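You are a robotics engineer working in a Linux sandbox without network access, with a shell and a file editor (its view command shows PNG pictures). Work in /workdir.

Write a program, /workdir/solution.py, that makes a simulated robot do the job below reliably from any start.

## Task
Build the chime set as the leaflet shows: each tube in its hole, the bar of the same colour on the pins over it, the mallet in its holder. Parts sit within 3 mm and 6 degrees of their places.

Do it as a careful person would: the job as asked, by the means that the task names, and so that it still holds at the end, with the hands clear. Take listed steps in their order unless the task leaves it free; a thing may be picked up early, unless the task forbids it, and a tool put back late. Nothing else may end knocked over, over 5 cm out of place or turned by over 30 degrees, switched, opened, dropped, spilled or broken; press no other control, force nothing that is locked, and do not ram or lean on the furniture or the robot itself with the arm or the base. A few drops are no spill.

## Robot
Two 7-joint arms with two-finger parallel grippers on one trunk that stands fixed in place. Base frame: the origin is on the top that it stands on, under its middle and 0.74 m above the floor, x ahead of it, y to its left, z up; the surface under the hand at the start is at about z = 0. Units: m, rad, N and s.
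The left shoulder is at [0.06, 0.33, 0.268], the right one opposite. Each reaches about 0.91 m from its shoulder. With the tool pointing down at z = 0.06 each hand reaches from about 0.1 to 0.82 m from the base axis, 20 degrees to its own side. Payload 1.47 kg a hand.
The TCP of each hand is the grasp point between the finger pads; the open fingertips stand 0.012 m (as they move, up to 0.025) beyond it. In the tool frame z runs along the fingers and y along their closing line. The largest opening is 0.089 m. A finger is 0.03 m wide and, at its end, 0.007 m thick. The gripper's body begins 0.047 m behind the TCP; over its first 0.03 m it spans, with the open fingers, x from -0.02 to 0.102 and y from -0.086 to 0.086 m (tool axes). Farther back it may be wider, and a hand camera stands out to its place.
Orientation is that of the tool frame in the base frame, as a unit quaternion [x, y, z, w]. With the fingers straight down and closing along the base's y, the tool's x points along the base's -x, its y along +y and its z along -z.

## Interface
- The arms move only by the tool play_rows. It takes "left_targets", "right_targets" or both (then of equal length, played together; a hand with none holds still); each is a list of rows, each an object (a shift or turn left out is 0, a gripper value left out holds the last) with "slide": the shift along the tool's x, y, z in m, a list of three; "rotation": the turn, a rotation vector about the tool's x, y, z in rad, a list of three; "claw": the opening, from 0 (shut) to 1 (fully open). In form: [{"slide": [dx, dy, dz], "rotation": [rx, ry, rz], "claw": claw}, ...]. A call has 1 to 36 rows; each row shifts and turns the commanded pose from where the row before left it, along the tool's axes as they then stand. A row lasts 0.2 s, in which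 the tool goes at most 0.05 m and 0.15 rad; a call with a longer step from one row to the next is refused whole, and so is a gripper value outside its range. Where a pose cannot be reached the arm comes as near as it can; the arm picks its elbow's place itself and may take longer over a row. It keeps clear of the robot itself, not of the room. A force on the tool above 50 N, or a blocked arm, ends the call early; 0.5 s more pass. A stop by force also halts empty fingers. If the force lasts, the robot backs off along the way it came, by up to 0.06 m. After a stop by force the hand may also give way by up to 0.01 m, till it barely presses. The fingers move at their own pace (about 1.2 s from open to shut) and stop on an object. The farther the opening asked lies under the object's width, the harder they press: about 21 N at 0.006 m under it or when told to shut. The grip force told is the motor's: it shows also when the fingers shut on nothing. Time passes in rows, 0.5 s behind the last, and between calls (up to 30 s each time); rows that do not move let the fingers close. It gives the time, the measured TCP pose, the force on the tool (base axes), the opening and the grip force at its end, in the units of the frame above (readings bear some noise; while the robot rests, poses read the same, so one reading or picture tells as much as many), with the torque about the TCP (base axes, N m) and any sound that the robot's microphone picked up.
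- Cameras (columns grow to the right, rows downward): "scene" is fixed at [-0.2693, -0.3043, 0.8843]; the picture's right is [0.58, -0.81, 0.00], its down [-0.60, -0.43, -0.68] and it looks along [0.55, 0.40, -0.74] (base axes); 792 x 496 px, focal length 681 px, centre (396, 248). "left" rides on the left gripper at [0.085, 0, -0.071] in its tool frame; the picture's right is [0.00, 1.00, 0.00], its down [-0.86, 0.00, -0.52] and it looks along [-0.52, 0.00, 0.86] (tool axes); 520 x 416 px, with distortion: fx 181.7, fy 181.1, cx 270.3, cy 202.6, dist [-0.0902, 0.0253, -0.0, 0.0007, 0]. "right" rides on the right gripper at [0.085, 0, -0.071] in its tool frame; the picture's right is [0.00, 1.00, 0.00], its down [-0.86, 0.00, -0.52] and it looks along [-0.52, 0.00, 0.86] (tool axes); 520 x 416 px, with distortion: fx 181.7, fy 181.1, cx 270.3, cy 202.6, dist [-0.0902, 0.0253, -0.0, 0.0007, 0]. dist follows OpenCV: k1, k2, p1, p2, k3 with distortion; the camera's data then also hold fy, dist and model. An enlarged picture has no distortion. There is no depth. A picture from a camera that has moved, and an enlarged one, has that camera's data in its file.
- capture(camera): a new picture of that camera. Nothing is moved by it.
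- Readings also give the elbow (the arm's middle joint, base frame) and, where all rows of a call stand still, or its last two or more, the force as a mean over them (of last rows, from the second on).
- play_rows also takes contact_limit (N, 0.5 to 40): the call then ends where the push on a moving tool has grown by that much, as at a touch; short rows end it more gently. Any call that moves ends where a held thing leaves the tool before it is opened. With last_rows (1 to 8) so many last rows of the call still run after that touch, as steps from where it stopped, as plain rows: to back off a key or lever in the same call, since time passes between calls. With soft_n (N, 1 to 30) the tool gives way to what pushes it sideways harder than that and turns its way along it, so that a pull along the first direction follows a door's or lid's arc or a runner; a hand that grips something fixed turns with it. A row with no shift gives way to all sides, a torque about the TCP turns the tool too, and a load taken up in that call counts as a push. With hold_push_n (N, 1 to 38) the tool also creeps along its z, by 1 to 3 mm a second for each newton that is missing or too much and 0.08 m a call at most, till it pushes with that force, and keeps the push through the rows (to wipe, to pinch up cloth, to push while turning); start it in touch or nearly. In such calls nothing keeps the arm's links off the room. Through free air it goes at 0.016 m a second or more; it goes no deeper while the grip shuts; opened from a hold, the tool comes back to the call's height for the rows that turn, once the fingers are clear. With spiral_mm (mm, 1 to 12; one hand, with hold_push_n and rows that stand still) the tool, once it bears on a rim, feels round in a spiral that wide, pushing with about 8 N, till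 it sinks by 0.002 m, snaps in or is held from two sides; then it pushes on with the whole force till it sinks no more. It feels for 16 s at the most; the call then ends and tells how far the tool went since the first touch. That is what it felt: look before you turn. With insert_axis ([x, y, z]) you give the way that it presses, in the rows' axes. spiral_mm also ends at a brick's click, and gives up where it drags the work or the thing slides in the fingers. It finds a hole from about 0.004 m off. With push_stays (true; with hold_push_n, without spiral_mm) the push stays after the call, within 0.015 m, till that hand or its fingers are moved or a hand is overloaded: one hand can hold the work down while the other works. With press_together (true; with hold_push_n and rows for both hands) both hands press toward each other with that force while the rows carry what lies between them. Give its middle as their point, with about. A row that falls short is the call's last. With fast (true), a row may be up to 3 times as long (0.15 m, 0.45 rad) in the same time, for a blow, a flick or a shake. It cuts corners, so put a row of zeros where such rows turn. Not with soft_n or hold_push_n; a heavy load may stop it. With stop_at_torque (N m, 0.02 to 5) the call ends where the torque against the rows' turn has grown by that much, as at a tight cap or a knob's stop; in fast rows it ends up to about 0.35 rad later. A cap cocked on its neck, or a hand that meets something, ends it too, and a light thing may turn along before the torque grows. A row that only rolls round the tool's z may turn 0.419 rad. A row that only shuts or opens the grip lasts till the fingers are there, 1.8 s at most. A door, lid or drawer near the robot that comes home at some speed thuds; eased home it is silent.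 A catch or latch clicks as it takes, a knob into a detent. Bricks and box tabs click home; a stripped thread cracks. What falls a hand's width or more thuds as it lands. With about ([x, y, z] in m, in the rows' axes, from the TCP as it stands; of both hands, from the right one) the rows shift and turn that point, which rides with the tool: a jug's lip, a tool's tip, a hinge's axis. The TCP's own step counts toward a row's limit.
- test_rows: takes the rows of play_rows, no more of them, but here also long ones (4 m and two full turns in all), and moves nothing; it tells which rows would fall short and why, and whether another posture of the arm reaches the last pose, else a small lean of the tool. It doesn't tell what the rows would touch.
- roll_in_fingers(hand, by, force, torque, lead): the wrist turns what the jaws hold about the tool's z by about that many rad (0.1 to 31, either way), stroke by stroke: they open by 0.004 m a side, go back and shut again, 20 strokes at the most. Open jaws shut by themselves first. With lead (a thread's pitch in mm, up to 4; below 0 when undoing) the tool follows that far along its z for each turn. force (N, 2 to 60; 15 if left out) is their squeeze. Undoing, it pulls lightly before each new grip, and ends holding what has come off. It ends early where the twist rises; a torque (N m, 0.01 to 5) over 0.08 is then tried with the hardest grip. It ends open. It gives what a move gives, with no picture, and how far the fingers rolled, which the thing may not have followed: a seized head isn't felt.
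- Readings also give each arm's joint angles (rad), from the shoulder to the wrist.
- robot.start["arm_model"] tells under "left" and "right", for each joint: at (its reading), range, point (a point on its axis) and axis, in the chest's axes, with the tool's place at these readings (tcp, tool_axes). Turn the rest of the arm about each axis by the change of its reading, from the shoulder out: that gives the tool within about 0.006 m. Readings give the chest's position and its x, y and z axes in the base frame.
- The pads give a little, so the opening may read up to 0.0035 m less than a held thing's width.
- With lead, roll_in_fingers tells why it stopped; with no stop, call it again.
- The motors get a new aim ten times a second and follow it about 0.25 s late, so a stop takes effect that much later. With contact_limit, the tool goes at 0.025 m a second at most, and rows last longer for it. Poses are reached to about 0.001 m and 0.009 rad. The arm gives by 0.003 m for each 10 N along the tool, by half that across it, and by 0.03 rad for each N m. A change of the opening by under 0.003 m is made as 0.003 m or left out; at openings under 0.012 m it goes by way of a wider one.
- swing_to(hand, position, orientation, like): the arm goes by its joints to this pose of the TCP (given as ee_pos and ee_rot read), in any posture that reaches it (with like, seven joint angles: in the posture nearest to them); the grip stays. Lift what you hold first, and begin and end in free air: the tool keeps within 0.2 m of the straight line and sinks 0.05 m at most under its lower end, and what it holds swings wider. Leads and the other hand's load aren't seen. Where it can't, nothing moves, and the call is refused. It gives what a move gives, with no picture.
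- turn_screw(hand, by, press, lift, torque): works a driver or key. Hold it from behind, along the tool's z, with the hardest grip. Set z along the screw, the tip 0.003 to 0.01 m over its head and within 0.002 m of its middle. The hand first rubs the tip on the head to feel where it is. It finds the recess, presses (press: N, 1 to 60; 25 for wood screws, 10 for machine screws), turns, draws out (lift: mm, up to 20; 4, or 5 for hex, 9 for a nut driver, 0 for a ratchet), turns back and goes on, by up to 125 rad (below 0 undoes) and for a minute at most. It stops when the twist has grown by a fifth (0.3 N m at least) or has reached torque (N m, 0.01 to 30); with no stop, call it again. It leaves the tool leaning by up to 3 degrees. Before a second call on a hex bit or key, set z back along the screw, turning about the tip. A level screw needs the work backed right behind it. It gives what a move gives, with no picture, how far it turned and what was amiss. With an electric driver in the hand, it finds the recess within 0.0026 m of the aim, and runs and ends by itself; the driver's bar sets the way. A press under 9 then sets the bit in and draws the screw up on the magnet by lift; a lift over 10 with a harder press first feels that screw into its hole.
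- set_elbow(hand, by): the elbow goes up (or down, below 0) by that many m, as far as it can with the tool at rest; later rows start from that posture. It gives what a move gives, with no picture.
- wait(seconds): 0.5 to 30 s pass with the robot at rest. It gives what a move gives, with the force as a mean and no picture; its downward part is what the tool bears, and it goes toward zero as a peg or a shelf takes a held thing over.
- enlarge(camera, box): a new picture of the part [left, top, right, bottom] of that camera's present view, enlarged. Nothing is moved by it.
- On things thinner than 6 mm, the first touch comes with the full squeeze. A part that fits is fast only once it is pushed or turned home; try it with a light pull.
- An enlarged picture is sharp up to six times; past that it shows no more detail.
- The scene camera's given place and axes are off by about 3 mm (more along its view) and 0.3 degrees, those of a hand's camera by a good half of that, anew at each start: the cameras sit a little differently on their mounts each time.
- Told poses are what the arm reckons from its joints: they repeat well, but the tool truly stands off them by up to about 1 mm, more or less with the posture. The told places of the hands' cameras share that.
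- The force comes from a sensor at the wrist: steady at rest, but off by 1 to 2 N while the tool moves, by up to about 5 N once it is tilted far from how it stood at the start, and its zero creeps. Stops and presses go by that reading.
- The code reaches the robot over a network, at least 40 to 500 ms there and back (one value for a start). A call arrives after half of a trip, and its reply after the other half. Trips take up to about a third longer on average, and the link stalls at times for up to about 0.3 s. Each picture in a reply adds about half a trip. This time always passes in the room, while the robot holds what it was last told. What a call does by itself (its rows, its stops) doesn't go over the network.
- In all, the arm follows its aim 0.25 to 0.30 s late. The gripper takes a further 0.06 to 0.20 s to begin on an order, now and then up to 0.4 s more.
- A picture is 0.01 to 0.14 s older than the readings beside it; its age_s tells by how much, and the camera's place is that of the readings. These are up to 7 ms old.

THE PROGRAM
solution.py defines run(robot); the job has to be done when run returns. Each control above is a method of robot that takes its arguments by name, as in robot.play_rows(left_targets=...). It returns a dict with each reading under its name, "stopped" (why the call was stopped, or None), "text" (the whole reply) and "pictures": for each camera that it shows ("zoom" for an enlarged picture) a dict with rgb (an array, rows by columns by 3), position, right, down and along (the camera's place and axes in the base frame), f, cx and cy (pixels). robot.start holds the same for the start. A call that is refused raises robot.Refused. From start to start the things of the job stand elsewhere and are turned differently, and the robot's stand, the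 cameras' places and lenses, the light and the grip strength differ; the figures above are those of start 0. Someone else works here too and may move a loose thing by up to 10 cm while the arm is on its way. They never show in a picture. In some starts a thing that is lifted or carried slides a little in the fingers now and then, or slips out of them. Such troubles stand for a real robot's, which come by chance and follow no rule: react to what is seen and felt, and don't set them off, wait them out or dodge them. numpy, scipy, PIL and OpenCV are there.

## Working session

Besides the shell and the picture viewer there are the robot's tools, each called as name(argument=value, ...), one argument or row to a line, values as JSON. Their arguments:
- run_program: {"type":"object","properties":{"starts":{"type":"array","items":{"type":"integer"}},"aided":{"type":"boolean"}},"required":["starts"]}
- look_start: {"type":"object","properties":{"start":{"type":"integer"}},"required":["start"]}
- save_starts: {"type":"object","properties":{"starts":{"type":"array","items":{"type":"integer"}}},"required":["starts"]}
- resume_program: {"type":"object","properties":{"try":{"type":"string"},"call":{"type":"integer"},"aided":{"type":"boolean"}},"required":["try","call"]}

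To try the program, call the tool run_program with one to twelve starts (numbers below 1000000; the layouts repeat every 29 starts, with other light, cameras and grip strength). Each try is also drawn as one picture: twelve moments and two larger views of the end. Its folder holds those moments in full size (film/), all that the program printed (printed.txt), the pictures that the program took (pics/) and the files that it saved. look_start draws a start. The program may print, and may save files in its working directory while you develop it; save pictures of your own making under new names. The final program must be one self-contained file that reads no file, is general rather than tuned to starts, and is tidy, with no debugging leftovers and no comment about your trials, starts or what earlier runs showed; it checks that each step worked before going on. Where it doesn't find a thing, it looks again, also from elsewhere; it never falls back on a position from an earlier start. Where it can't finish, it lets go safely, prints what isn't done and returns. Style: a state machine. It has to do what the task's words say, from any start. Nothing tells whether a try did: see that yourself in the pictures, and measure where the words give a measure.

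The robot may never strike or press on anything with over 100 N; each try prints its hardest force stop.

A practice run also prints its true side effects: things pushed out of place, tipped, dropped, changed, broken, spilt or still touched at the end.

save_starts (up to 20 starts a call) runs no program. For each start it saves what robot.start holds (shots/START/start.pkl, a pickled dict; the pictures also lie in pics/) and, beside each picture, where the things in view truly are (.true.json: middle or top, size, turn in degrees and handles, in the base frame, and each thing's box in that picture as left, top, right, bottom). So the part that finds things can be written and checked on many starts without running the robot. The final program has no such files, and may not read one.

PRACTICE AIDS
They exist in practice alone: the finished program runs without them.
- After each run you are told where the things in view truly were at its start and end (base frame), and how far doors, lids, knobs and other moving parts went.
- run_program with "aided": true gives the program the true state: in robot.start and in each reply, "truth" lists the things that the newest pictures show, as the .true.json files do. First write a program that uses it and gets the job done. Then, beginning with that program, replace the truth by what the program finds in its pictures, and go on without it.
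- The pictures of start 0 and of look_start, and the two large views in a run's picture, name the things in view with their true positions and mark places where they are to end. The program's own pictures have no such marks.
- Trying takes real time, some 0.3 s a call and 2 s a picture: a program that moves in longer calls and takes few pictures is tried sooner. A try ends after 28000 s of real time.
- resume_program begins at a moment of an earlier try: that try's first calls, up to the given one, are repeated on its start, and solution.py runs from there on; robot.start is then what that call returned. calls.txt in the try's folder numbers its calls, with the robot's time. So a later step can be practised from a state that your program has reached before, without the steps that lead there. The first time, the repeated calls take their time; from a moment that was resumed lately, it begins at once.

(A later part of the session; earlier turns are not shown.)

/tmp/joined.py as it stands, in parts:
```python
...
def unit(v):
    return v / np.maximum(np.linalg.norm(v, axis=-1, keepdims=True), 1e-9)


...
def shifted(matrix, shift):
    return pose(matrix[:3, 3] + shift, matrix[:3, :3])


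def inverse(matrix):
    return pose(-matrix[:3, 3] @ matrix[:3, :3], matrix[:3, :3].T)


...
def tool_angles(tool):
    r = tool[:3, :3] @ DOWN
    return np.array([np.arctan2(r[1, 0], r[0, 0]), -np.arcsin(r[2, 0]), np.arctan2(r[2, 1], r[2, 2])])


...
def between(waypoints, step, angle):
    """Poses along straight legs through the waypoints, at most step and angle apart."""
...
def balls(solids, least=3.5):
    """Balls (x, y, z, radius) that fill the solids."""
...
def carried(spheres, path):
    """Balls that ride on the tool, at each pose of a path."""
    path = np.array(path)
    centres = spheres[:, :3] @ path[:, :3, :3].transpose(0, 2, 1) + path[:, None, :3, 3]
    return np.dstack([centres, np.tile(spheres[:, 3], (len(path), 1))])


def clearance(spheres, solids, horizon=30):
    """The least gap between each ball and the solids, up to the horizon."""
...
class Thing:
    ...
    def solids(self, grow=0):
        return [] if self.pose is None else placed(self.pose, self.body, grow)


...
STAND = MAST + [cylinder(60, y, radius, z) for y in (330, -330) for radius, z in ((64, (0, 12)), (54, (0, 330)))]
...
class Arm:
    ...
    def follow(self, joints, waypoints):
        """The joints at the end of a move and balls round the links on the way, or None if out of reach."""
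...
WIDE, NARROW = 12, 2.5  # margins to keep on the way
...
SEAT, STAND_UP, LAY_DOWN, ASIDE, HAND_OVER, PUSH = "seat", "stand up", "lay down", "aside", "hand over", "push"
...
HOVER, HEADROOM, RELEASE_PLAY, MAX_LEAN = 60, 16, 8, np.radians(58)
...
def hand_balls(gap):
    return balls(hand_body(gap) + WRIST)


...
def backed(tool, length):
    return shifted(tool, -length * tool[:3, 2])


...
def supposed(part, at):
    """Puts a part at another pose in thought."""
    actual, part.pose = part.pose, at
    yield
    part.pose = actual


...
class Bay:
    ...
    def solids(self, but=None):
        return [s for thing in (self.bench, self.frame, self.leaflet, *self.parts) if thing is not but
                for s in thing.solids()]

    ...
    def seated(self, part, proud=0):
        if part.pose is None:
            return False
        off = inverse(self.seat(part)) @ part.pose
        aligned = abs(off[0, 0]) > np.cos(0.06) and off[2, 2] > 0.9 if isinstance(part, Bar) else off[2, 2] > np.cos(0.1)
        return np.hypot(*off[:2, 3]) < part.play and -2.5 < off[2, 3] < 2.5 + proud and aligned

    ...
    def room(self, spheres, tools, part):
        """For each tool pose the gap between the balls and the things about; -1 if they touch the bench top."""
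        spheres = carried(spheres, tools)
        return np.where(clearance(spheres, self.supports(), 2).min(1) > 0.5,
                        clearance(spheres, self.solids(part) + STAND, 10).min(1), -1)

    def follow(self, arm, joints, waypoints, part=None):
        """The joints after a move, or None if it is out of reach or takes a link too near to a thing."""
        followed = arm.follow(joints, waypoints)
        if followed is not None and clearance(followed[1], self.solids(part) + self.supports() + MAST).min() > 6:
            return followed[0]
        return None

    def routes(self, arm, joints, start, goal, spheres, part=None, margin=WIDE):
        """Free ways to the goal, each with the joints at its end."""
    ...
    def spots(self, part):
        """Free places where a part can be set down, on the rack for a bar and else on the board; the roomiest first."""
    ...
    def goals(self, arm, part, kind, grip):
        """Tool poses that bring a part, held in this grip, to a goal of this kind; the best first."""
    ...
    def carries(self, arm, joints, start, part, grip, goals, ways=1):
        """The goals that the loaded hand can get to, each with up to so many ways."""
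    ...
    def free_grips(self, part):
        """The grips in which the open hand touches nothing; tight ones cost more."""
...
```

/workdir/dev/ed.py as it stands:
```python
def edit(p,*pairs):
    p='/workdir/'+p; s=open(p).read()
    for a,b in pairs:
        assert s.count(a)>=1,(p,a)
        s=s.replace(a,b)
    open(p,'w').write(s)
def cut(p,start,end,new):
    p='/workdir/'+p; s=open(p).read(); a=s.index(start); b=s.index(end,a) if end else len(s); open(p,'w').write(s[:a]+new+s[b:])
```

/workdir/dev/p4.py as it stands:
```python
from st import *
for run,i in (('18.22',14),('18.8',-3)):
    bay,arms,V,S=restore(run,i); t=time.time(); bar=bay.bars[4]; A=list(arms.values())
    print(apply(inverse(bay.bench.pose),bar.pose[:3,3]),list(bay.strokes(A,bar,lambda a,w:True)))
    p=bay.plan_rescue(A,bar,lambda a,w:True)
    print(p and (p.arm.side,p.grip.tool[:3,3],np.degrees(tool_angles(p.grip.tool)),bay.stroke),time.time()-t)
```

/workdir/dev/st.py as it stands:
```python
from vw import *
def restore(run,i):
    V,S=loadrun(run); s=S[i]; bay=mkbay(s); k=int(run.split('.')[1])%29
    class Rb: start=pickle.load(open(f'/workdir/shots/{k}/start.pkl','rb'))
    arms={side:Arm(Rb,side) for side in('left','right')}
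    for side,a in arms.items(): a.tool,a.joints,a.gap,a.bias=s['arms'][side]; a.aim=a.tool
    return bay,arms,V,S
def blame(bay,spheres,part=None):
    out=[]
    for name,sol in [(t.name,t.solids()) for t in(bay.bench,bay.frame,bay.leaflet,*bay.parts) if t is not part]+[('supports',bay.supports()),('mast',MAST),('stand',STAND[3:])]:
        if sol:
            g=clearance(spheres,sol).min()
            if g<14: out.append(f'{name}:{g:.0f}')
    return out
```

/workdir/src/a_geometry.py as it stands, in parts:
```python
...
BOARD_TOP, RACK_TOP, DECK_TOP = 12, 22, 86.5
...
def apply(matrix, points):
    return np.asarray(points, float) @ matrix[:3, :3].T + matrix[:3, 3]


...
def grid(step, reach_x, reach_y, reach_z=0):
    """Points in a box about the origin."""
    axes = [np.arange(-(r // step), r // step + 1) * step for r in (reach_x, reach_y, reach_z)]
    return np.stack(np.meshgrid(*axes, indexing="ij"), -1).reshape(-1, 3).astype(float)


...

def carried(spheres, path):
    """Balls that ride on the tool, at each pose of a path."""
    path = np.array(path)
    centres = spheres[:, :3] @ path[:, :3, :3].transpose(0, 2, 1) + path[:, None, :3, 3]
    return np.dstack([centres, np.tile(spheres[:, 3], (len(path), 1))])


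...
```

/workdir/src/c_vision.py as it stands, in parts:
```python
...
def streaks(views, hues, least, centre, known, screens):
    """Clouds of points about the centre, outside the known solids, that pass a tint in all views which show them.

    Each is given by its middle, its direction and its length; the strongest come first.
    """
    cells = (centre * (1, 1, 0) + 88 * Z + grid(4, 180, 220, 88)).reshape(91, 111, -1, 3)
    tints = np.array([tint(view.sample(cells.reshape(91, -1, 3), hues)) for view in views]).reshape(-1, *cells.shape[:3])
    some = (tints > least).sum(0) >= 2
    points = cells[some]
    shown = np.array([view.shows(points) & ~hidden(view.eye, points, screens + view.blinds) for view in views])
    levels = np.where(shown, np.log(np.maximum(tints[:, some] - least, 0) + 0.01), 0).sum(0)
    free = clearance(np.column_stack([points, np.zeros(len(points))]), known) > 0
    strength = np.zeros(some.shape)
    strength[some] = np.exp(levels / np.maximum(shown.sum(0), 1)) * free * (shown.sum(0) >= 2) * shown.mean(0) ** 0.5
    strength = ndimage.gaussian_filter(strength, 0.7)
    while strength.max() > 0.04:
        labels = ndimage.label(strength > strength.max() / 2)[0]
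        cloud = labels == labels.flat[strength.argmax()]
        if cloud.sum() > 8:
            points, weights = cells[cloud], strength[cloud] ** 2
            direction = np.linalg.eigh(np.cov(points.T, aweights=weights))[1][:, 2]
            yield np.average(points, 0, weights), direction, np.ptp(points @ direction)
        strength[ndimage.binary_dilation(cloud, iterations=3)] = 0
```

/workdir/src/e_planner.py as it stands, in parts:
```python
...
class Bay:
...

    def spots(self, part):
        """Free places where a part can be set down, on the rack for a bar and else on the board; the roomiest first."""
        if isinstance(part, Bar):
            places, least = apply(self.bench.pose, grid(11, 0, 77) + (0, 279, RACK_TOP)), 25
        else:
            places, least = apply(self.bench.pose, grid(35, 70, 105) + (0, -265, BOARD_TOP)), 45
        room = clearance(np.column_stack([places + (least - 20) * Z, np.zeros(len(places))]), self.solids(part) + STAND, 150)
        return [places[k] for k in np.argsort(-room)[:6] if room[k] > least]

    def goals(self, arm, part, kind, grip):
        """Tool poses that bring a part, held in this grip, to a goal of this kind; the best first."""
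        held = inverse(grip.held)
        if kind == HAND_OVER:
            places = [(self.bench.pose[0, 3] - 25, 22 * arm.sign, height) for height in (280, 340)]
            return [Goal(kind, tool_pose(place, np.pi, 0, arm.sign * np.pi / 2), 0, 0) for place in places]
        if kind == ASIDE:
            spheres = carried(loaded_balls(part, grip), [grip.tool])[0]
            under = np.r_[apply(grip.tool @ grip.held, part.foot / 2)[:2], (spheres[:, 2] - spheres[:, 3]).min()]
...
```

```bash
cd /workdir/dev; cat vw.py; cat > p5.py <<'E'
from st import *
bay,arms,V,S=restore('18.22',14); bar=bay.bars[4]; A=list(arms.values())
B=inverse(bay.bench.pose)
for p in bay.parts:
    if p.pose is not None: print(p.name,(B@p.pose)[:3,3],(B@p.pose)[:3,0].round(2),(B@p.pose)[:3,2].round(2),bay.seated(p))
actual=bar.pose
for L in (0,26,36,45,-26,-36,-45):
    stroke=L*unit(actual[:3,0]*(1,1,0))
    with supposed(bar,shifted(actual,stroke)):
        g=bay.free_grips(bar)
        gaps=clearance(carried(balls(bar.body),[actual,bar.pose]),bay.solids(bar)).min(1)
        print(L,(B@bar.pose)[:3,3],len(g),gaps,len(bay.spots(bar)))
        for gr in sorted(g,key=lambda g:g.cost)[:3]:
            print('   ',(B@gr.tool)[:3,3],np.degrees(tool_angles(gr.tool)),gr.cost,[len(bay.goals(a,bar,ASIDE,gr)) for a in A],[len(bay.goals(a,bar,SEAT,gr)) for a in A])
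E
python3 p5.py; ls ../runs/018_start22 ../runs/021_start22
```

```text
from lib import *
import pickle
def rundir(n):
    a,_,b=str(n).partition('.'); return sorted(glob.glob(f'/workdir/runs/{int(a):03d}_start{b or "*"}'))[0]
def loadrun(n): return pickle.load(open(rundir(n)+'/views.pkl','rb'))
def mkview(o):
    v=View.__new__(View); v.__dict__.update({k:o[k] for k in('eye','axes','focal','centre','distortion','size')})
    v.rgb=cv2.imdecode(o['png'],1).astype(np.float32); v.layers={}; v.blinds=placed(o['tool'],hand_body(o['gap']),1); return v
_b=Bay(); THINGS={t.name:t for t in(_b.frame,_b.leaflet,*_b.parts)}
def mkbay(state):
    bay=Bay()
    for t in(bay.bench,bay.frame,bay.leaflet,*bay.parts): t.pose=state['poses'][t.name]
    return bay
if __name__=='__main__':
    V,S=loadrun(sys.argv[1]); ims=[]
    for k in map(int,sys.argv[2:]):
        o=V[k]; v=mkview(o); best={}
        for f in o['fits']:
            if f[0] not in best or f[2]>best[f[0]][2]: best[f[0]]=f
        im=np.clip(v.rgb,0,255).astype(np.uint8)[:,:,::-1].copy()
        for name,at,q,st,sp,others in best.values():
            P,N,K=v.edges(THINGS[name],at,[Solid(*s) for s in others])
            for p,kk in zip(v.project(P),K): cv2.circle(im,tuple(np.round(p*16).astype(int).tolist()),16,[(255,255,0),(0,255,0),(255,0,0),(255,0,255)][kk],-1,cv2.LINE_AA,4)
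        cv2.putText(im,f'{k} '+' '.join(f'{f[0]}:{f[2]:.2f}' for f in best.values()),(4,14),0,.45,(255,255,255),1,cv2.LINE_AA); ims.append(im)
    n=len(ims); mont(ims,'/workdir/view/m1.png',min(n,3 if n!=4 else 2) if n<10 else 4,1 if n<=4 else .8 if n<10 else .62)
red tube [-0.68 90.43 98.63] [ 0.87 -0.5   0.  ] [-0. -0.  1.] True
orange tube [-0.74 45.24 98.65] [ 0.71 -0.71  0.  ] [-0.  0.  1.] True
yellow tube [ 0.11  0.35 98.61] [0.97 0.26 0.  ] [-0. -0.  1.] True
green tube [ -1.01 -44.71  97.57] [ 0.87 -0.5  -0.01] [ 0.01 -0.    1.  ] True
blue tube [ -1.59 -89.87  96.9 ] [ 0.71 -0.71 -0.01] [ 0.01 -0.    1.  ] True
red bar [ -0.16  89.79 108.94] [-1.    0.    0.01] [0.01 0.01 1.  ] True
orange bar [ -1.03  45.16 108.92] [ 1.  0. -0.] [0. 0. 1.] True
yellow bar [ -0.32   0.49 108.87] [ 1.   -0.01 -0.  ] [0. 0. 1.] True
green bar [ -0.81 -44.22 108.89] [ 1.  0. -0.] [ 0. -0.  1.] True
blue bar [  2.59 153.21  22.2 ] [-1. -0. -0.] [-0.   -0.45  0.89] False
mallet [  54.21 -358.57  176.99] [ 1.  0. -0.] [ 0. -0.  1.] False
0 [  2.59 153.21  22.2 ] 0 [4.83 4.83] 6
26 [-23.41 153.21  22.2 ] 0 [4.83 4.83] 6
36 [-33.41 153.21  22.2 ] 4 [4.83 4.83] 6
    [-88.42 154.85  38.17] [-179.82    0.05    1.59] 7.318065881820339 [6, 6] [0, 0]
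    [-88.42 154.85  38.17] [-179.82    0.05    1.59] 8.118065881820339 [6, 6] [0, 0]
    [-88.42 154.89  39.67] [-179.82    0.05    1.59] 8.190059442534713 [6, 6] [0, 0]
45 [-42.41 153.21  22.2 ] 4 [4.83 4.83] 6
    [-97.42 154.85  38.17] [-179.82    0.05    1.59] 6.07126960591883 [6, 6] [0, 0]
    [-97.42 154.85  38.17] [-179.82    0.05    1.59] 6.87126960591883 [6, 6] [0, 0]
    [-97.42 154.89  39.67] [-179.82    0.05    1.59] 7.119714562062904 [6, 6] [0, 0]
-26 [ 28.59 153.21  22.2 ] 0 [4.83 4.83] 6
-36 [ 38.59 153.21  22.2 ] 0 [4.83 4.83] 6
-45 [ 47.59 153.21  22.2 ] 0 [4.83 4.84] 6
../runs/018_start22:
calls.txt
film
film.png
log.txt
pics
printed.txt
solution.py
views.pkl

../runs/021_start22:
calls.txt
film
film.png
log.txt
pics
printed.txt
solution.py
views.pkl
```

```bash
cd /workdir/dev; cat > p5.py <<'E'
from st import *
bay,arms,V,S=restore('18.22',14); bar=bay.bars[4]; A=list(arms.values())
B=inverse(bay.bench.pose)
actual=bar.pose; part=bar
for L in (36,45):
    stroke=L*unit(actual[:3,0]*(1,1,0))
    with supposed(bar,shifted(actual,stroke)):
        for grip in bay.free_grips(bar):
          for arm in A:
            hover, lift = backed(grip.tool, HOVER), bay.lift(part, grip.tool)
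            way=between([hover, grip.tool, *lift], 6, 1)
            r=bay.room(hand_balls(grip.opening), way, part)
            hand = hand_balls(max(grip.opening, round(arm.gap)))
            route=next(bay.routes(arm, arm.joints, arm.tool, hover, hand, None, WIDE),None)
            print(L,arm.side,grip.opening,grip.tool[:3,3],r.min(),route is not None, blame(bay,carried(hand_balls(grip.opening),way),part))
            if route:
                j=bay.follow(arm,route[1],[hover,grip.tool,*lift],part); print('   follow',j)
                if j is None:
                    f=arm.follow(route[1],[hover,grip.tool,*lift]); print('   ',f and blame(bay,f[1],part))
                else: print('   carries',len(list(bay.carries(arm,j,lift[-1],part,grip,bay.goals(arm,part,ASIDE,grip)))))
E
python3 p5.py
```

```text
36 left 33 [195.78 291.19  38.17] 2.8407608053851696 True ['frame:3', 'red bar:3', 'supports:1']
   follow None
    None
36 right 33 [195.78 291.19  38.17] 2.8407608053851696 True ['frame:3', 'red bar:3', 'supports:1']
   follow [ 1.2   0.76  0.21  1.4  -0.18  1.03  1.45]
   carries 0
36 left 33 [195.77 291.23  39.67] 3.02239455197778 True ['frame:4', 'red bar:3', 'supports:2']
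   follow None
    None
36 right 33 [195.77 291.23  39.67] 3.02239455197778 True ['frame:4', 'red bar:3', 'supports:2']
   follow [ 1.2   0.76  0.21  1.4  -0.18  1.03  1.45]
   carries 0
36 left 38 [195.78 291.19  38.17] 2.8407608053851696 True ['frame:3', 'red bar:3', 'supports:1']
   follow None
    None
36 right 38 [195.78 291.19  38.17] 2.8407608053851696 True ['frame:3', 'red bar:3', 'supports:1']
   follow [ 1.2   0.76  0.21  1.4  -0.18  1.03  1.45]
   carries 0
36 left 38 [195.77 291.23  39.67] 3.0115156836248422 True ['frame:4', 'red bar:3', 'supports:3']
   follow None
    None
36 right 38 [195.77 291.23  39.67] 3.0115156836248422 True ['frame:4', 'red bar:3', 'supports:3']
   follow [ 1.2   0.76  0.21  1.4  -0.18  1.03  1.45]
   carries 0
45 left 33 [186.78 291.16  38.17] 8.824051527638726 True ['frame:10', 'red bar:9', 'supports:1']
   follow None
    None
45 right 33 [186.78 291.16  38.17] 8.824051527638726 False ['frame:10', 'red bar:9', 'supports:1']
45 left 33 [186.77 291.21  39.67] 8.850803299947405 True ['frame:11', 'red bar:9', 'supports:2']
   follow None
    None
45 right 33 [186.77 291.21  39.67] 8.850803299947405 False ['frame:11', 'red bar:9', 'supports:2']
45 left 38 [186.78 291.16  38.17] 8.824051527638726 True ['frame:10', 'red bar:9', 'supports:1']
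   follow None
    None
45 right 38 [186.78 291.16  38.17] 8.824051527638726 False ['frame:10', 'red bar:9', 'supports:1']
45 left 38 [186.77 291.21  39.67] 8.850803299947405 True ['frame:11', 'red bar:9', 'supports:3']
   follow None
    None
45 right 38 [186.77 291.21  39.67] 8.850803299947405 False ['frame:11', 'red bar:9', 'supports:3']
```

```bash
cd /workdir/dev; python3 - <<'E'
from ed import *
cut('src/e_planner.py','    def spots(self, part):','    def goals(self','''    def spots(self, part):
        """Free places where a part can be set down, the roomiest first: on the board and, for a bar, on the rack."""
        rack, board = grid(11, 0, 77) + (0, 279, RACK_TOP), grid(35, 70, 105) + (0, -265, BOARD_TOP)
        for area, least in ((rack, 25), (board, 45))[not isinstance(part, Bar):]:
            places = apply(self.bench.pose, area)
            room = clearance(as_balls(places + (least - 20) * Z), self.solids(part) + STAND, 150)
            yield from (places[k] for k in np.argsort(-room)[:6] if room[k] > least)

''')
edit('src/a_geometry.py',('def carried(spheres, path):','''def as_balls(points):
    return np.column_stack([points, np.zeros(len(points))])


def carried(spheres, path):'''))
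edit('src/c_vision.py',('np.column_stack([points, np.zeros(len(points))])','as_balls(points)'))
E
cat lib.py | head -20; sed -i 's/len(bay.spots(bar))/0/' p5.py; python3 p4.py
```

```text
import sys, json, glob, os, time
sys.path.insert(0,'/workdir/dev')
_src=''.join(open(f).read() for f in sorted(glob.glob('/workdir/src/[a-y]_*.py')))
open('/tmp/joined.py','w').write(_src)
exec(compile(_src,'/tmp/joined.py','exec'))
from mont import mont
np.set_printoptions(precision=2,suppress=True,linewidth=170)
def load(path):
    d=json.load(open(path.replace('.png','.json')))
    d['rgb']=cv2.imread(path)[:,:,::-1].copy()
    return d
CAM=np.array([85,0,-71.])
CAMAX=np.array([[0,1,0],[-0.8553,0,-0.5182],[-0.5182,0,0.8553]]).T
def tool_of(v):
    R=v.axes@CAMAX.T
    return pose(v.eye-R@CAM,R)
def draw(v,items,scale=1.5,others=()):
    im=cv2.resize(np.clip(v.rgb,0,255).astype(np.uint8)[:,:,::-1],None,fx=scale,fy=scale,interpolation=cv2.INTER_CUBIC)
    for th,at in items:
        P,N,K=v.edges(th,at,list(others))
[  2.59 153.21  22.2 ] [array([-36.  ,  -0.11,  -0.  ])]
('left', array([358.75, 299.86,  48.33]), array([-89.82,  -0.  ,   0.  ]), array([-36.  ,  -0.11,  -0.  ])) 14.476141214370728
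[   1.53 -115.42   96.81] [array([-36. ,  -0.1,  -0. ]), array([36. ,  0.1,  0. ]), array([-36. ,  -0.1,  -0. ]), array([36. ,  0.1,  0. ]), array([-26.  ,  -0.07,  -0.  ])]
('left', array([365.35,  82.93, 123.73]), array([ 0.16, -0.  ,  0.  ]), array([-36. ,  -0.1,  -0. ])) 6.4864983558654785
```

```bash
cd /workdir/dev; python3 rs.py 18.22 711
```

```text
state 14 time 711.0
439 711.4 s play_rows

440 711.6 s enlarge
```

resume_program(
  try="018_start22",
  call=440,
  aided=true,
)

```text
start 22: the program ran to its end; ended at 1404 s after 387 calls; force stops 0; side effects: none; picture: runs/023_start22/film.png
truly, at the start (base frame, m): resonator tube middle [0.229, -0.108, 0.05], turned 8.0 degrees; chime bar middle [0.285, 0.407, 0.025], turned -90.0 degrees; resonator tube middle [0.335, -0.07, 0.045], turned -90.0 degrees; chime bar middle [0.285, 0.319, 0.025], turned -90.0 degrees; resonator tube middle [0.25, -0.263, 0.041], turned -4.0 degrees; chime bar middle [0.285, 0.495, 0.025], turned -90.0 degrees; resonator tube middle [0.299, -0.134, 0.036], turned 87.0 degrees; chime bar middle [0.285, 0.363, 0.025], turned -90.0 degrees; resonator tube middle [0.409, -0.116, 0.014], turned 138.0 degrees; chime bar middle [0.285, 0.451, 0.025], turned -90.0 degrees; chime mallet middle [0.34, -0.22, 0.101], turned -90.0 degrees; sliding door middle [0.54, 0.119, 0.301], slid to 0.97 (shut 0.0, open 0.97); chime set leaflet middle [0.456, 0.13, 0.149], turned -90.0 degrees; chime frame middle [0.285, 0.127, 0.064], turned -90.0 degrees; chime work board middle [0.285, 0.13, 0.026], turned -90.0 degrees
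truly, at the end (base frame, m): resonator tube middle [0.285, 0.227, 0.061], turned -19.0 degrees; chime bar middle [0.286, 0.228, 0.107], turned 90.0 degrees; resonator tube middle [0.285, 0.184, 0.065], turned -135.0 degrees; chime bar middle [0.284, 0.183, 0.107], turned -90.0 degrees; resonator tube middle [0.286, 0.138, 0.069], turned 15.0 degrees; chime bar middle [0.285, 0.138, 0.107], turned -91.0 degrees; resonator tube middle [0.286, 0.093, 0.074], turned 56.0 degrees; chime bar middle [0.285, 0.093, 0.107], turned -90.0 degrees; resonator tube middle [0.285, 0.048, 0.077], turned 180.0 degrees; chime bar middle [0.202, 0.285, 0.025], turned -1.0 degrees; chime mallet middle [0.333, -0.01, 0.146], turned -29.0 degrees; chime frame middle [0.285, 0.127, 0.064], turned -90.0 degrees; sliding door middle [0.54, 0.119, 0.301], slid to 0.97 (shut 0.0, open 0.97); chime set leaflet middle [0.456, 0.13, 0.149], turned -90.0 degrees
truly, parts that move: sliding door slides from 0 (shut) to 970 (open) mm: 970 at the start, 970 to 970 on the way, 970 at the end
Not in place: blue bar.
```

```bash
cd /workdir; grep -vE "^\[.*\]     (fit|play|elbow)" runs/023_start22/log.txt | cut -c1-230 | head -70; grep -n -A14 "PUSH" runs/023_start22/log.txt | cut -c1-250 | head -40
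```

```text
[   3  713] CHOOSE 
[   3  713]   state 0
[   5  713]   NO PLAN blue bar [286.8 289.8  22.2] z[  0.  -26.1  51. ] yaw-179.8 2.1s
[  18  727]     NOT ALLOWED right [ 160.5 -128.3   40.9] [-180    0    2] right hand would fall short: row 2 (row 2: the arm is stretched; short by 0.005 m and 0.017 rad; another posture of the arm reaches the last pose)
[  20  727]     NOT ALLOWED right [ 195.5 -128.2   40.9] [-180    0    2] right hand would fall short: row 2 (row 2: the arm is stretched; short by 0.005 m and 0.017 rad; another posture of the arm reaches the last pose)
[  23  727]   NO PLAN to rescue blue bar
[  23  727]   HUNT blue bar [286.8 289.8  22.2]
[  61  761]   VERIFY v4 n4 blue bar q0.88 1
[  64  761]   HUNTED blue bar [  2.5 153.3  22.4] z[  0.  -27.4  50.3] yaw-179.9 [(array([ 1.3, -0.1, -0.2]), 28)] []
[  64  761] CHOOSE 
[  64  761]   state 1
[  66  761]   NO PLAN blue bar [286.7 289.9  22.4] z[  0.1 -27.4  50.3] yaw-179.7 2.0s
[  78  778]   plan blue bar left RESCUE push [-36.   -0.2  -0. ] at[358.6 300.   48.8] [-90   0   0] c0.0 12.7s
[  78  778] APPROACH blue bar
[  81  783] PUSH blue bar
[  91  792] RECOVER blue bar
[  92  794]   HUNT blue bar [322.9 299.6 109.3]
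[ 136  827]   VERIFY v12 n4 blue bar q0.98 0
[ 140  827]   HUNTED blue bar [-29.6 150.9  21.6] z[  0.  -23.2  52.4] yaw-180.0 [(array([1.4, 0.6, 0.7]), 25)] []
[ 140  827] CHOOSE blue bar
[ 140  827]   state 2
[ 143  827]   NO PLAN blue bar [254.6 287.4  21.6] z[  0.1 -23.2  52.4] yaw-179.8 2.5s
[ 153  841]     NOT ALLOWED right [229.1  51.4 130.3] [-180    0   14] right hand would fall short: row 3, 4, 5, 6, 7, 8 (row 3: the arm would meet the other arm; short by 0.116 m and 0.0 rad; another posture of the arm reaches th
[ 156  841]     NOT ALLOWED right [226.1  49.3 127.4] [-178   14    7] right hand would fall short: row 3, 4, 5, 6, 7, 8 (row 3: the arm would meet the other arm; short by 0.158 m and 0.0 rad; another posture of the arm reaches th
[ 157  841]     NOT ALLOWED left [229.1  49.3 127.6] [-180    0    7] left hand would fall short: row 5 (row 5: joint 2, 4 at its end (1 is at the shoulder); short by 0.008 m and 0.0 rad; another posture of the arm reaches the las
[ 159  841]     NOT ALLOWED left [242.1  52.2 131.4] [-180    0   14] left hand would fall short: row 5, 6 (row 5: joint 2, 4 at its end (1 is at the shoulder); short by 0.031 m and 0.0 rad; another posture of the arm reaches the 
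[ 161  841]     NOT ALLOWED left [226.   44.7 125.4] [ -2 -14   7] left hand would fall short: row 8, 9 (row 8: the arm would meet the robot's body; short by 0.008 m and 0.0 rad; another posture of the arm reaches the last pose)
[ 164  841]     NOT ALLOWED right [225.9  47.  126.4] [  0 -14   0] right hand would fall short: row 5, 6, 7, 8, 9, 10 (row 5: the arm would meet the other arm; short by 0.232 m and 0.0 rad; another posture of the arm reaches the 
[ 167  841]     NOT ALLOWED left [226.   44.7 125.4] [ -2 -14   7] left hand would fall short: row 8, 9 (row 8: the arm would meet the robot's body; short by 0.008 m and 0.0 rad; another posture of the arm reaches the last pose)
[ 170  841]     NOT ALLOWED right [229.1  49.5 129.2] [ 0  0 -7] right hand would fall short: row 5, 6, 7, 8, 9, 10 (row 5: the arm would meet the other arm; short by 0.159 m and 0.0 rad; another posture of the arm reaches the las
[ 173  841]     NOT ALLOWED left [222.7  44.7 124.8] [176  28  -8] left hand would fall short: row 4, 5, 6, 7, 8, 9 (row 4: the arm would meet the robot's body; short by 0.161 m and 0.0 rad; another posture of the arm reaches the 
[ 176  841]     NOT ALLOWED right [222.7  44.7 124.8] [176  28  -8] right hand would fall short: row 3, 4, 5, 6, 7, 8 (row 3: the arm would meet the other arm; short by 0.218 m and 0.0 rad; another posture of the arm reaches the l
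[ 178  841]     NOT ALLOWED left [222.   44.6 126.2] [176  28  -8] left hand would fall short: row 4, 5, 6, 7, 8, 9 (row 4: the arm would meet the robot's body; short by 0.159 m and 0.0 rad; another posture of the arm reaches the 
[ 185  841]     NOT ALLOWED right [221.4  42.1 126.2] [ -7 -28  16] right hand would fall short: row 4, 5, 6, 7, 8, 9, 10 (row 4: the arm would meet the other arm; short by 0.051 m and 0.332 rad; another posture of the arm reaches
[ 191  841]   plan blue bar left RESCUE push [-26.   -0.1   0. ] at[326.6 297.7  47.1] [-90   0   0] c0.0 48.0s
[ 191  841] APPROACH blue bar
[ 194  857] PUSH blue bar
[ 204  866] RECOVER blue bar
[ 206  868]   HUNT blue bar [300.4 297.2 105.8]
[ 254  903]   VERIFY v20 n4 blue bar q0.99 1
[ 261  903]   HUNTED blue bar [-51.5 150.7  21.9] z[  0.2 -24.   52.1] yaw-179.8 [(array([1.3, 0.8, 0.4]), 25)] []
[ 261  903] CHOOSE blue bar
[ 261  903]   state 3
[ 265  903]     NOT ALLOWED left [229.1  52.1 131.4] [-180    0   14] left hand would fall short: row 5, 6 (row 5: joint 2, 4 at its end (1 is at the shoulder); short by 0.027 m and 0.0 rad; another posture of the arm reaches the 
[ 268  916]   plan blue bar right seat at[177.7 283.8  41. ] [-180    0  -11] w26/38 c7.6 m12 6.3s
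[ 268  916] APPROACH blue bar
[ 274  923] GRASP blue bar
[ 284  930] RECOVER blue bar
[ 284  930]   HUNT blue bar [178.2 271.6 100.4]
[ 332  971]   VERIFY v29 n4 blue bar q0.98 1
[ 338  971]   HUNTED blue bar [-51.5 150.8  22. ] z[  0.2 -24.8  51.7] yaw-179.8 [(array([1.3, 0.7, 0.3]), 25)] []
[ 338  971] CHOOSE blue bar
[ 338  971]   state 4
[ 346  985]     NOT ALLOWED right [225.6  52.1 133.2] [-176   14   14] right hand would fall short: row 4, 5, 6, 7, 8, 9 (row 4: the arm would meet the other arm; short by 0.151 m and 0.0 rad; another posture of the arm reaches th
[ 349  985]     NOT ALLOWED right [225.6  52.1 133.2] [-176   14   14] right hand would fall short: row 4, 5, 6, 7, 8, 9 (row 4: the arm would meet the other arm; short by 0.151 m and 0.0 rad; another posture of the arm reaches th
[ 356  985]     NOT ALLOWED right [225.6  52.1 133.2] [-176   14   14] right hand would fall short: row 4, 5, 6, 7, 8, 9 (row 4: the arm would meet the other arm; short by 0.151 m and 0.0 rad; another posture of the arm reaches th
[ 358  985]     NOT ALLOWED right [225.6  52.1 133.2] [-176   14   14] right hand would fall short: row 4, 5, 6, 7, 8, 9 (row 4: the arm would meet the other arm; short by 0.151 m and 0.0 rad; another posture of the arm reaches th
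[ 358  985]   NO PLAN blue bar [232.7 287.2  22. ] z[  0.2 -24.8  51.7] yaw-179.6 20.2s
[ 363  985]   plan blue bar right RESCUE aside [-26.   -0.1   0. ] at[177.7 287.   38.7] [-180    0   -3] c5.8 4.8s
[ 363  985] APPROACH blue bar
[ 371  999] GRASP blue bar
[ 383 1010] RECOVER blue bar
[ 383 1010]   HUNT blue bar [178.4 284.   98.5]
[ 435 1052]   VERIFY v38 n4 blue bar q0.88 7
[ 441 1052]   HUNTED blue bar [-50.9 151.8  24.4] z[ 0.4 57.3  0.4] yaw179.6 [(array([0.7, 1.3, 0.6]), 90)] []
[ 441 1052] CHOOSE blue bar
[ 441 1052]   state 5
[ 442 1052]   NO PLAN blue bar [233.3 288.2  24.4] z[ 0.2 57.3  0.4] yaw179.8 1.1s
[ 448 1052]     NOT ALLOWED left [231.8  38.1 123.4] [-172  -12  -35] left hand would fall short: row 6, 7, 8, 9, 10 (row 6: the arm would meet the robot's body; short by 0.054 m and 0.0 rad; another posture of the arm reaches the
[ 451 1052]     NOT ALLOWED left [232.2  37.2 122.7] [-172  -12  -35] left hand would fall short: row 6, 7, 8, 9, 10 (row 6: the arm would meet the robot's body; short by 0.052 m and 0.0 rad; another posture of the arm reaches the
31:[  81  783] PUSH blue bar
32-[  83  785]     play left n5  -> [359.  300.1  62.2] [-89.5  -0.1   0.1] gap0.0 F[-0.4  0.2 -0.1] q[ 0.2 -0.2 -0.1  2.8 -0.   0.5  1.7] 
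33-[  84  787]     play left n7 4 -> [358.4 300.4  48.9] [-89.5  -0.1   0.2] gap0.0 F[-0.4  0.4  0. ] q[ 0.2 -0.2 -0.1  2.9 -0.   0.5  1.7] 
34-[  89  790]     play left n12 8 -> [322.9 299.9  48.2] [-89.7   0.2   0. ] gap0.0 F[0.  0.5 0.1] q[ 0.2 -0.3 -0.1  3.  -0.1  0.5  1.7] 
35-[  91  792]     play left n6  -> [322.9 299.6 109.3] [-89.8   0.2   0.1] gap0.0 F[-0.6  0.3 -0.2] q[ 0.2 -0.5 -0.1  2.9 -0.1  0.8  1.8] 
36-[  91  792] RECOVER blue bar
37-[  92  794]     play left n1  -> [322.8 299.8 108.9] [-89.7   0.2   0. ] gap30.0 F[-0.4  0.4 -0.2] q[ 0.2 -0.5 -0.1  2.9 -0.1  0.8  1.8] 
38-[  92  794]   HUNT blue bar [322.9 299.6 109.3]
39-[  95  796]     play left n9  -> [234.  349.3 299.1] [-89.7   0.1   0.2] gap30.0 F[-0.3  0.1 -0.2] q[ 0.2 -1.1 -0.1  2.6 -0.1  1.6  1.7] 
40-[  99  801]     play left n14  -> [273.9 409.3 299.6] [-179.7   -0.2   -0.2] gap30.0 F[-0.3  0.3 -0.2] q[ 0.7 -1.2 -0.6  2.5 -0.5  1.7  0.4] 
41-[ 102  804]     play left n8  -> [274.1 188.5 300.6] [-179.9   -0.1   -0.3] gap30.0 F[-0.1 -0.3  0.1] q[ 0.9 -0.8 -0.2  2.5 -0.2  1.5  0.8] 
42-[ 107  809]     play left n16  -> [234.  249.8 300.5] [89.9  0.4  0.1] gap30.0 F[-0.4  0.1  0. ] q[ 1.3 -1.2 -0.4  2.6 -0.4  1.8 -0.5] 
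43-[ 108  809]     fit v8 blue bar q0.24 n124 [285.4  45.3 106.2] z[-1.3 -0.6 57.3] yaw0.4 d[ 1.3 -1.9 -2.7]
44-[ 112  809]     fit v8 blue bar q0.89 n229 [254.5 287.7  21.4] z[  0.1 -15.3  55.2] yaw-179.7 
45-[ 117  815]     play left n5  -> [234.9 238.  300.1] [90.4  0.3  0. ] gap30.0 F[-0.3  0.4 -0.1] q[ 1.3 -1.2 -0.4  2.5 -0.4  1.7 -0.5] 
--
74:[ 194  857] PUSH blue bar
75-[ 196  859]     play left n5  -> [327.2 296.9  61.1] [-89.7  -0.1  -0.1] gap0.0 F[-0.3  0.4  0.1] q[ 0.3 -0.3 -0.2  2.9 -0.1  0.5  1.8] 
76-[ 198  862]     play left n8 4 -> [327.3 297.1  46.8] [-89.7  -0.2  -0. ] gap0.0 F[-0.3  0.2  0. ] q[ 0.3 -0.3 -0.2  3.  -0.1  0.5  1.8] 
77-[ 202  864]     play left n9 8 -> [300.9 297.3  46.3] [-89.7  -0.2  -0. ] gap0.0 F[-0.1  0.3  0. ] q[ 0.3 -0.4 -0.2  3.  -0.1  0.5  1.8] 
78-[ 204  866]     play left n6  -> [300.4 297.2 105.8] [-89.7  -0.1   0.2] gap0.0 F[-0.2  0.3  0. ] q[ 0.3 -0.7 -0.1  3.  -0.1  0.8  1.8] 
79-[ 204  866] RECOVER blue bar
80-[ 206  868]     play left n1  -> [300.4 297.1 105.6] [-89.7  -0.1   0.2] gap30.0 F[-0.3  0.4 -0.1] q[ 0.3 -0.7 -0.1  3.  -0.1  0.8  1.8] 
81-[ 206  868]   HUNT blue bar [300.4 297.2 105.8]
82-[ 208  870]     play left n8  -> [234.1 346.4 299.9] [-89.7  -0.2   0.4] gap30.0 F[-0.2  0.2  0.1] q[ 0.2 -1.1 -0.2  2.6 -0.1  1.7  1.7] 
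83-[ 212  875]     play left n14  -> [274.3 406.4 299.8] [-179.8   -0.2   -0.2] gap30.0 F[-0.5  0.3  0. ] q[ 0.8 -1.2 -0.6  2.5 -0.5  1.8  0.4] 
84-[ 217  878]     play left n7  -> [274.  188.1 299.2] [-179.8   -0.2   -0.3] gap30.0 F[-0.5  0.3  0. ] q[ 1.  -0.8 -0.3  2.5 -0.2  1.5  0.8] 
85-[ 223  883]     play left n13  -> [233.5 247.  300.4] [89.8  0.   0.2] gap30.0 F[-0.3  0.  -0.1] q[ 1.4 -1.2 -0.5  2.5 -0.4  1.8 -0.4] 
86-[ 224  883]     fit v16 blue bar q0.24 n123 [284.9  44.8 105.6] z[-1.4  0.1 57.3] yaw0.4 d[ 0.8 -2.3 -3.3]
87-[ 228  883]     fit v16 blue bar q0.89 n234 [232.6 287.4  21.9] z[ -0.4 -22.6  52.7] yaw-179.7 
88-[ 233  890]     play left n5  -> [234.5 237.3 300.3] [90.4  0.2 -0.2] gap30.0 F[-0.3  0.3  0. ] q[ 1.4 -1.2 -0.5  2.5 -0.4  1.8 -0.4] 
--
200:[ 550 1131] PUSH blue bar
201-[ 551 1133]     play left n5  -> [307.7 301.1  65.2] [-175.7   10.7   23.3] gap0.0 F[-0.5  0.1 -0.1] q[ 0.7 -1.1 -1.5  3.1 -1.2  0.8  0.5] 
202-[ 553 1135]     play left n8 4 -> [311.  296.1  52. ] [-175.6   10.8   23.3] gap0.0 F[-0.2  0.2 -0.3] q[ 0.8 -1.1 -1.6  3.1 -1.3  0.7  0.5] 
203-[ 558 1139]     play left n13 8 -> [275.1 295.9  52. ] [-175.6   10.4   23.7] gap0.0 F[-0.1  0.2 -0.3] q[ 0.5 -1.5 -1.7  3.2 -1.4  1.1  0.4] 
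204-[ 560 1141]     play left n6  -> [263.1 318.6 106.7] [-175.6   10.5   23.4] gap0.0 F[-0.2  0.  -0.5] q[ 0.4 -1.8 -1.4  3.1 -1.1  1.4  0.4] 
205-[ 560 1141] RECOVER blue bar
206-[ 561 1143]     play left n1  -> [263.  318.6 106.7] [-175.6   10.5   23.5] gap30.0 F[-0.2  0.  -0.3] q[ 0.4 -1.8 -1.4  3.1 -1.1  1.4  0.4] 
207-[ 561 1143]   HUNT blue bar [263.1 318.6 106.7]
```

View /workdir/runs/023_start22/film.png

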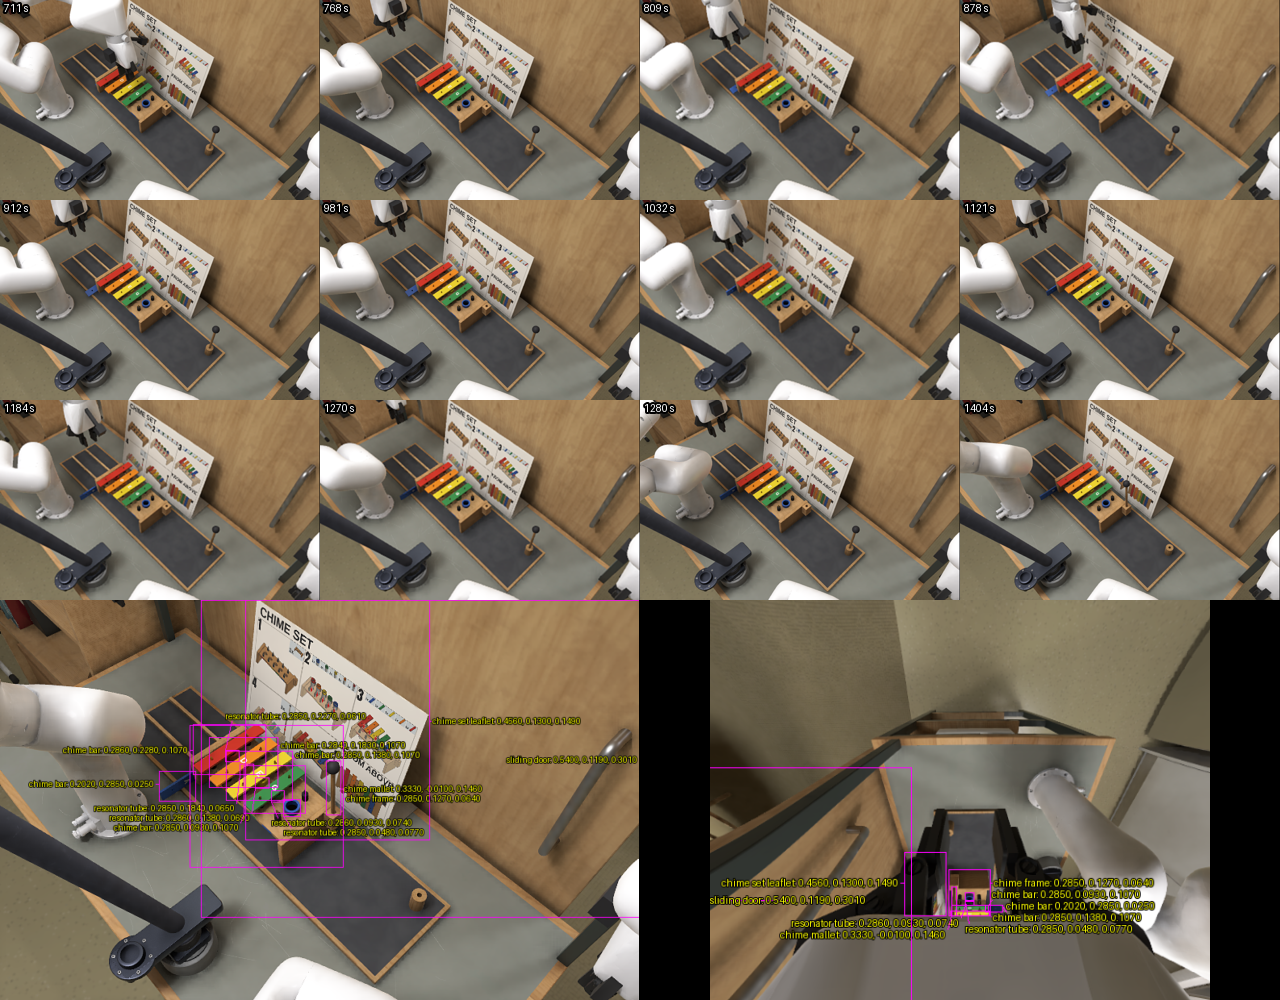

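```bash
cd /workdir; grep -n -B6 -A9 "GRASP blue" runs/023_start22/log.txt | cut -c1-330 | head -60
```

```text
101-[ 267  916]     play left n6  -> [280.1 478.2 340. ] [-89.8  -0.2  -0.1] gap30.0 F[-0.4  0.3  0.1] q[ 0.2 -0.9 -0.5  2.3 -0.4  1.6  1.4] 
102-[ 268  916]   plan blue bar right seat at[177.7 283.8  41. ] [-180    0  -11] w26/38 c7.6 m12 6.3s
103-[ 268  916] APPROACH blue bar
104-[ 273  923]     play right n28  -> [177.9 272.4  99.3] [-179.6   -0.3  -11. ] gap37.6 F[ 0.2 -0.1  0.6] q[ 1.2  0.5  0.2  1.8 -0.1  0.7  1.4] 
105-[ 274  923]     fit v24 blue bar q0.76 n45 [233.1 287.   21.9] z[  0.4 -23.9  52.1] yaw-179.5 d[ 0.5 -0.2  0. ]
106-[ 274  923]     fit v24 blue bar q0.74 n45 [233.1 286.8  22.8] z[ -0.3 -20.   53.7] yaw-179.6 d[ 0.4 -0.3  0.9]
107:[ 274  923] GRASP blue bar
108-[ 276  925]     play right n2  -> [178.6 278.4  71.4] [-179.6   -0.3  -11. ] gap37.6 F[0.2 0.  1.1] q[ 1.2  0.6  0.2  1.8 -0.1  0.6  1.4] 
109-[ 279  927]     play right n6 6 -> [179.7 280.4  61.7] [-179.7    0.1  -10.9] gap37.6 F[0.3 0.6 2.9] q[ 1.2  0.6  0.2  1.8 -0.1  0.6  1.4] stopped in row 5 (right hand): the force on the tool changed by as much as was asked; the commanded pose now lies on the row's line, as far along as the tool got
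110-[ 281  928]     play right n1  -> [179.3 279.3  60.9] [-179.6    0.2  -10.6] gap37.6 F[ 1.3 -0.8  3.8] q[ 1.2  0.6  0.2  1.8 -0.1  0.6  1.4] 
111-[ 284  930]     play right n4  -> [178.2 271.6 100.4] [-179.5   -0.5  -10.8] gap37.6 F[0.9 0.2 1.3] q[ 1.2  0.5  0.2  1.8 -0.1  0.7  1.4] 
112-[ 284  930] RECOVER blue bar
113-[ 284  930]   HUNT blue bar [178.2 271.6 100.4]
114-[ 290  937]     play right n27  -> [ 282.7 -477.9  338.8] [90.2 -0.2  0.2] gap37.6 F[0.3 0.3 0.9] q[ 0.4 -1.  -0.6  2.3 -0.5  1.7  1.6] 
115-[ 292  940]     play left n8  -> [234.7 321.6 299.7] [-89.7   0.   -0.2] gap30.0 F[-0.7  0.1  0. ] q[ 0.2 -1.1 -0.1  2.6 -0.1  1.6  1.8] 
116-[ 296  944]     play left n14  -> [274.1 382.1 299.9] [-179.7    0.3    0. ] gap30.0 F[-0.8  0.1  0. ] q[ 0.8 -1.2 -0.5  2.5 -0.5  1.7  0.5] 
--
137-[ 358  985]     NOT ALLOWED right [225.6  52.1 133.2] [-176   14   14] right hand would fall short: row 4, 5, 6, 7, 8, 9 (row 4: the arm would meet the other arm; short by 0.151 m and 0.0 rad; another posture of the arm reaches the last pose)
138-[ 358  985]   NO PLAN blue bar [232.7 287.2  22. ] z[  0.2 -24.8  51.7] yaw-179.6 20.2s
139-[ 363  985]   plan blue bar right RESCUE aside [-26.   -0.1   0. ] at[177.7 287.   38.7] [-180    0   -3] c5.8 4.8s
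140-[ 363  985] APPROACH blue bar
141-[ 370  999]     play right n30  -> [177.9 283.9  96.8] [-179.5    0.1   -2.6] gap37.6 F[0.  0.1 0.5] q[ 1.2  0.6  0.2  1.6 -0.2  0.9  1.5] 
142-[ 371  999]     fit v33 blue bar q0.81 n84 [233.  286.6  22. ] z[  0.2 -24.6  51.7] yaw-179.7 d[ 0.3 -0.6  0.1]
143:[ 371  999] GRASP blue bar
144-[ 373 1001]     play right n2  -> [178.3 284.5  67.6] [-179.5   -0.2   -2.4] gap37.6 F[0.3 0.  0.7] q[ 1.2  0.7  0.2  1.6 -0.2  0.9  1.5] 
145-[ 376 1004]     play right n6 6 -> [177.8 286.9  41.6] [-179.5   -0.2   -2.5] gap37.6 F[0.2 0.  0.9] q[ 1.2  0.7  0.2  1.6 -0.2  0.8  1.5] 
146-[ 377 1005]     play right n1 6 -> [177.6 285.7  38.3] [-179.9   -0.2   -2.5] gap37.6 F[ 0.4 -0.1  1.1] q[ 1.2  0.7  0.2  1.6 -0.2  0.8  1.5] 
147-[ 380 1007]     play right n1  -> [177.7 285.6  38.5] [-179.9   -0.2   -2.5] gap5.2 F[0.2 0.1 1.1] q[ 1.2  0.7  0.2  1.6 -0.2  0.8  1.5] 
148-[ 382 1008]     play right n1  -> [177.7 285.7  38.4] [-179.9   -0.2   -2.5] gap38.0 F[0.2 0.1 0.9] q[ 1.2  0.7  0.2  1.6 -0.2  0.8  1.5] 
149-[ 383 1010]     play right n6  -> [178.4 284.   98.5] [-179.9   -0.2   -2.5] gap38.0 F[0.3 0.  0.9] q[ 1.2  0.6  0.2  1.6 -0.2  0.9  1.5] 
150-[ 383 1010] RECOVER blue bar
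151-[ 383 1010]   HUNT blue bar [178.4 284.   98.5]
152-[ 389 1017]     play right n27  -> [ 280.  -478.5  340.4] [90.2 -0.2 -0.2] gap38.0 F[0.2 0.2 0.8] q[ 0.5 -1.  -0.6  2.3 -0.5  1.7  1.6] 
```

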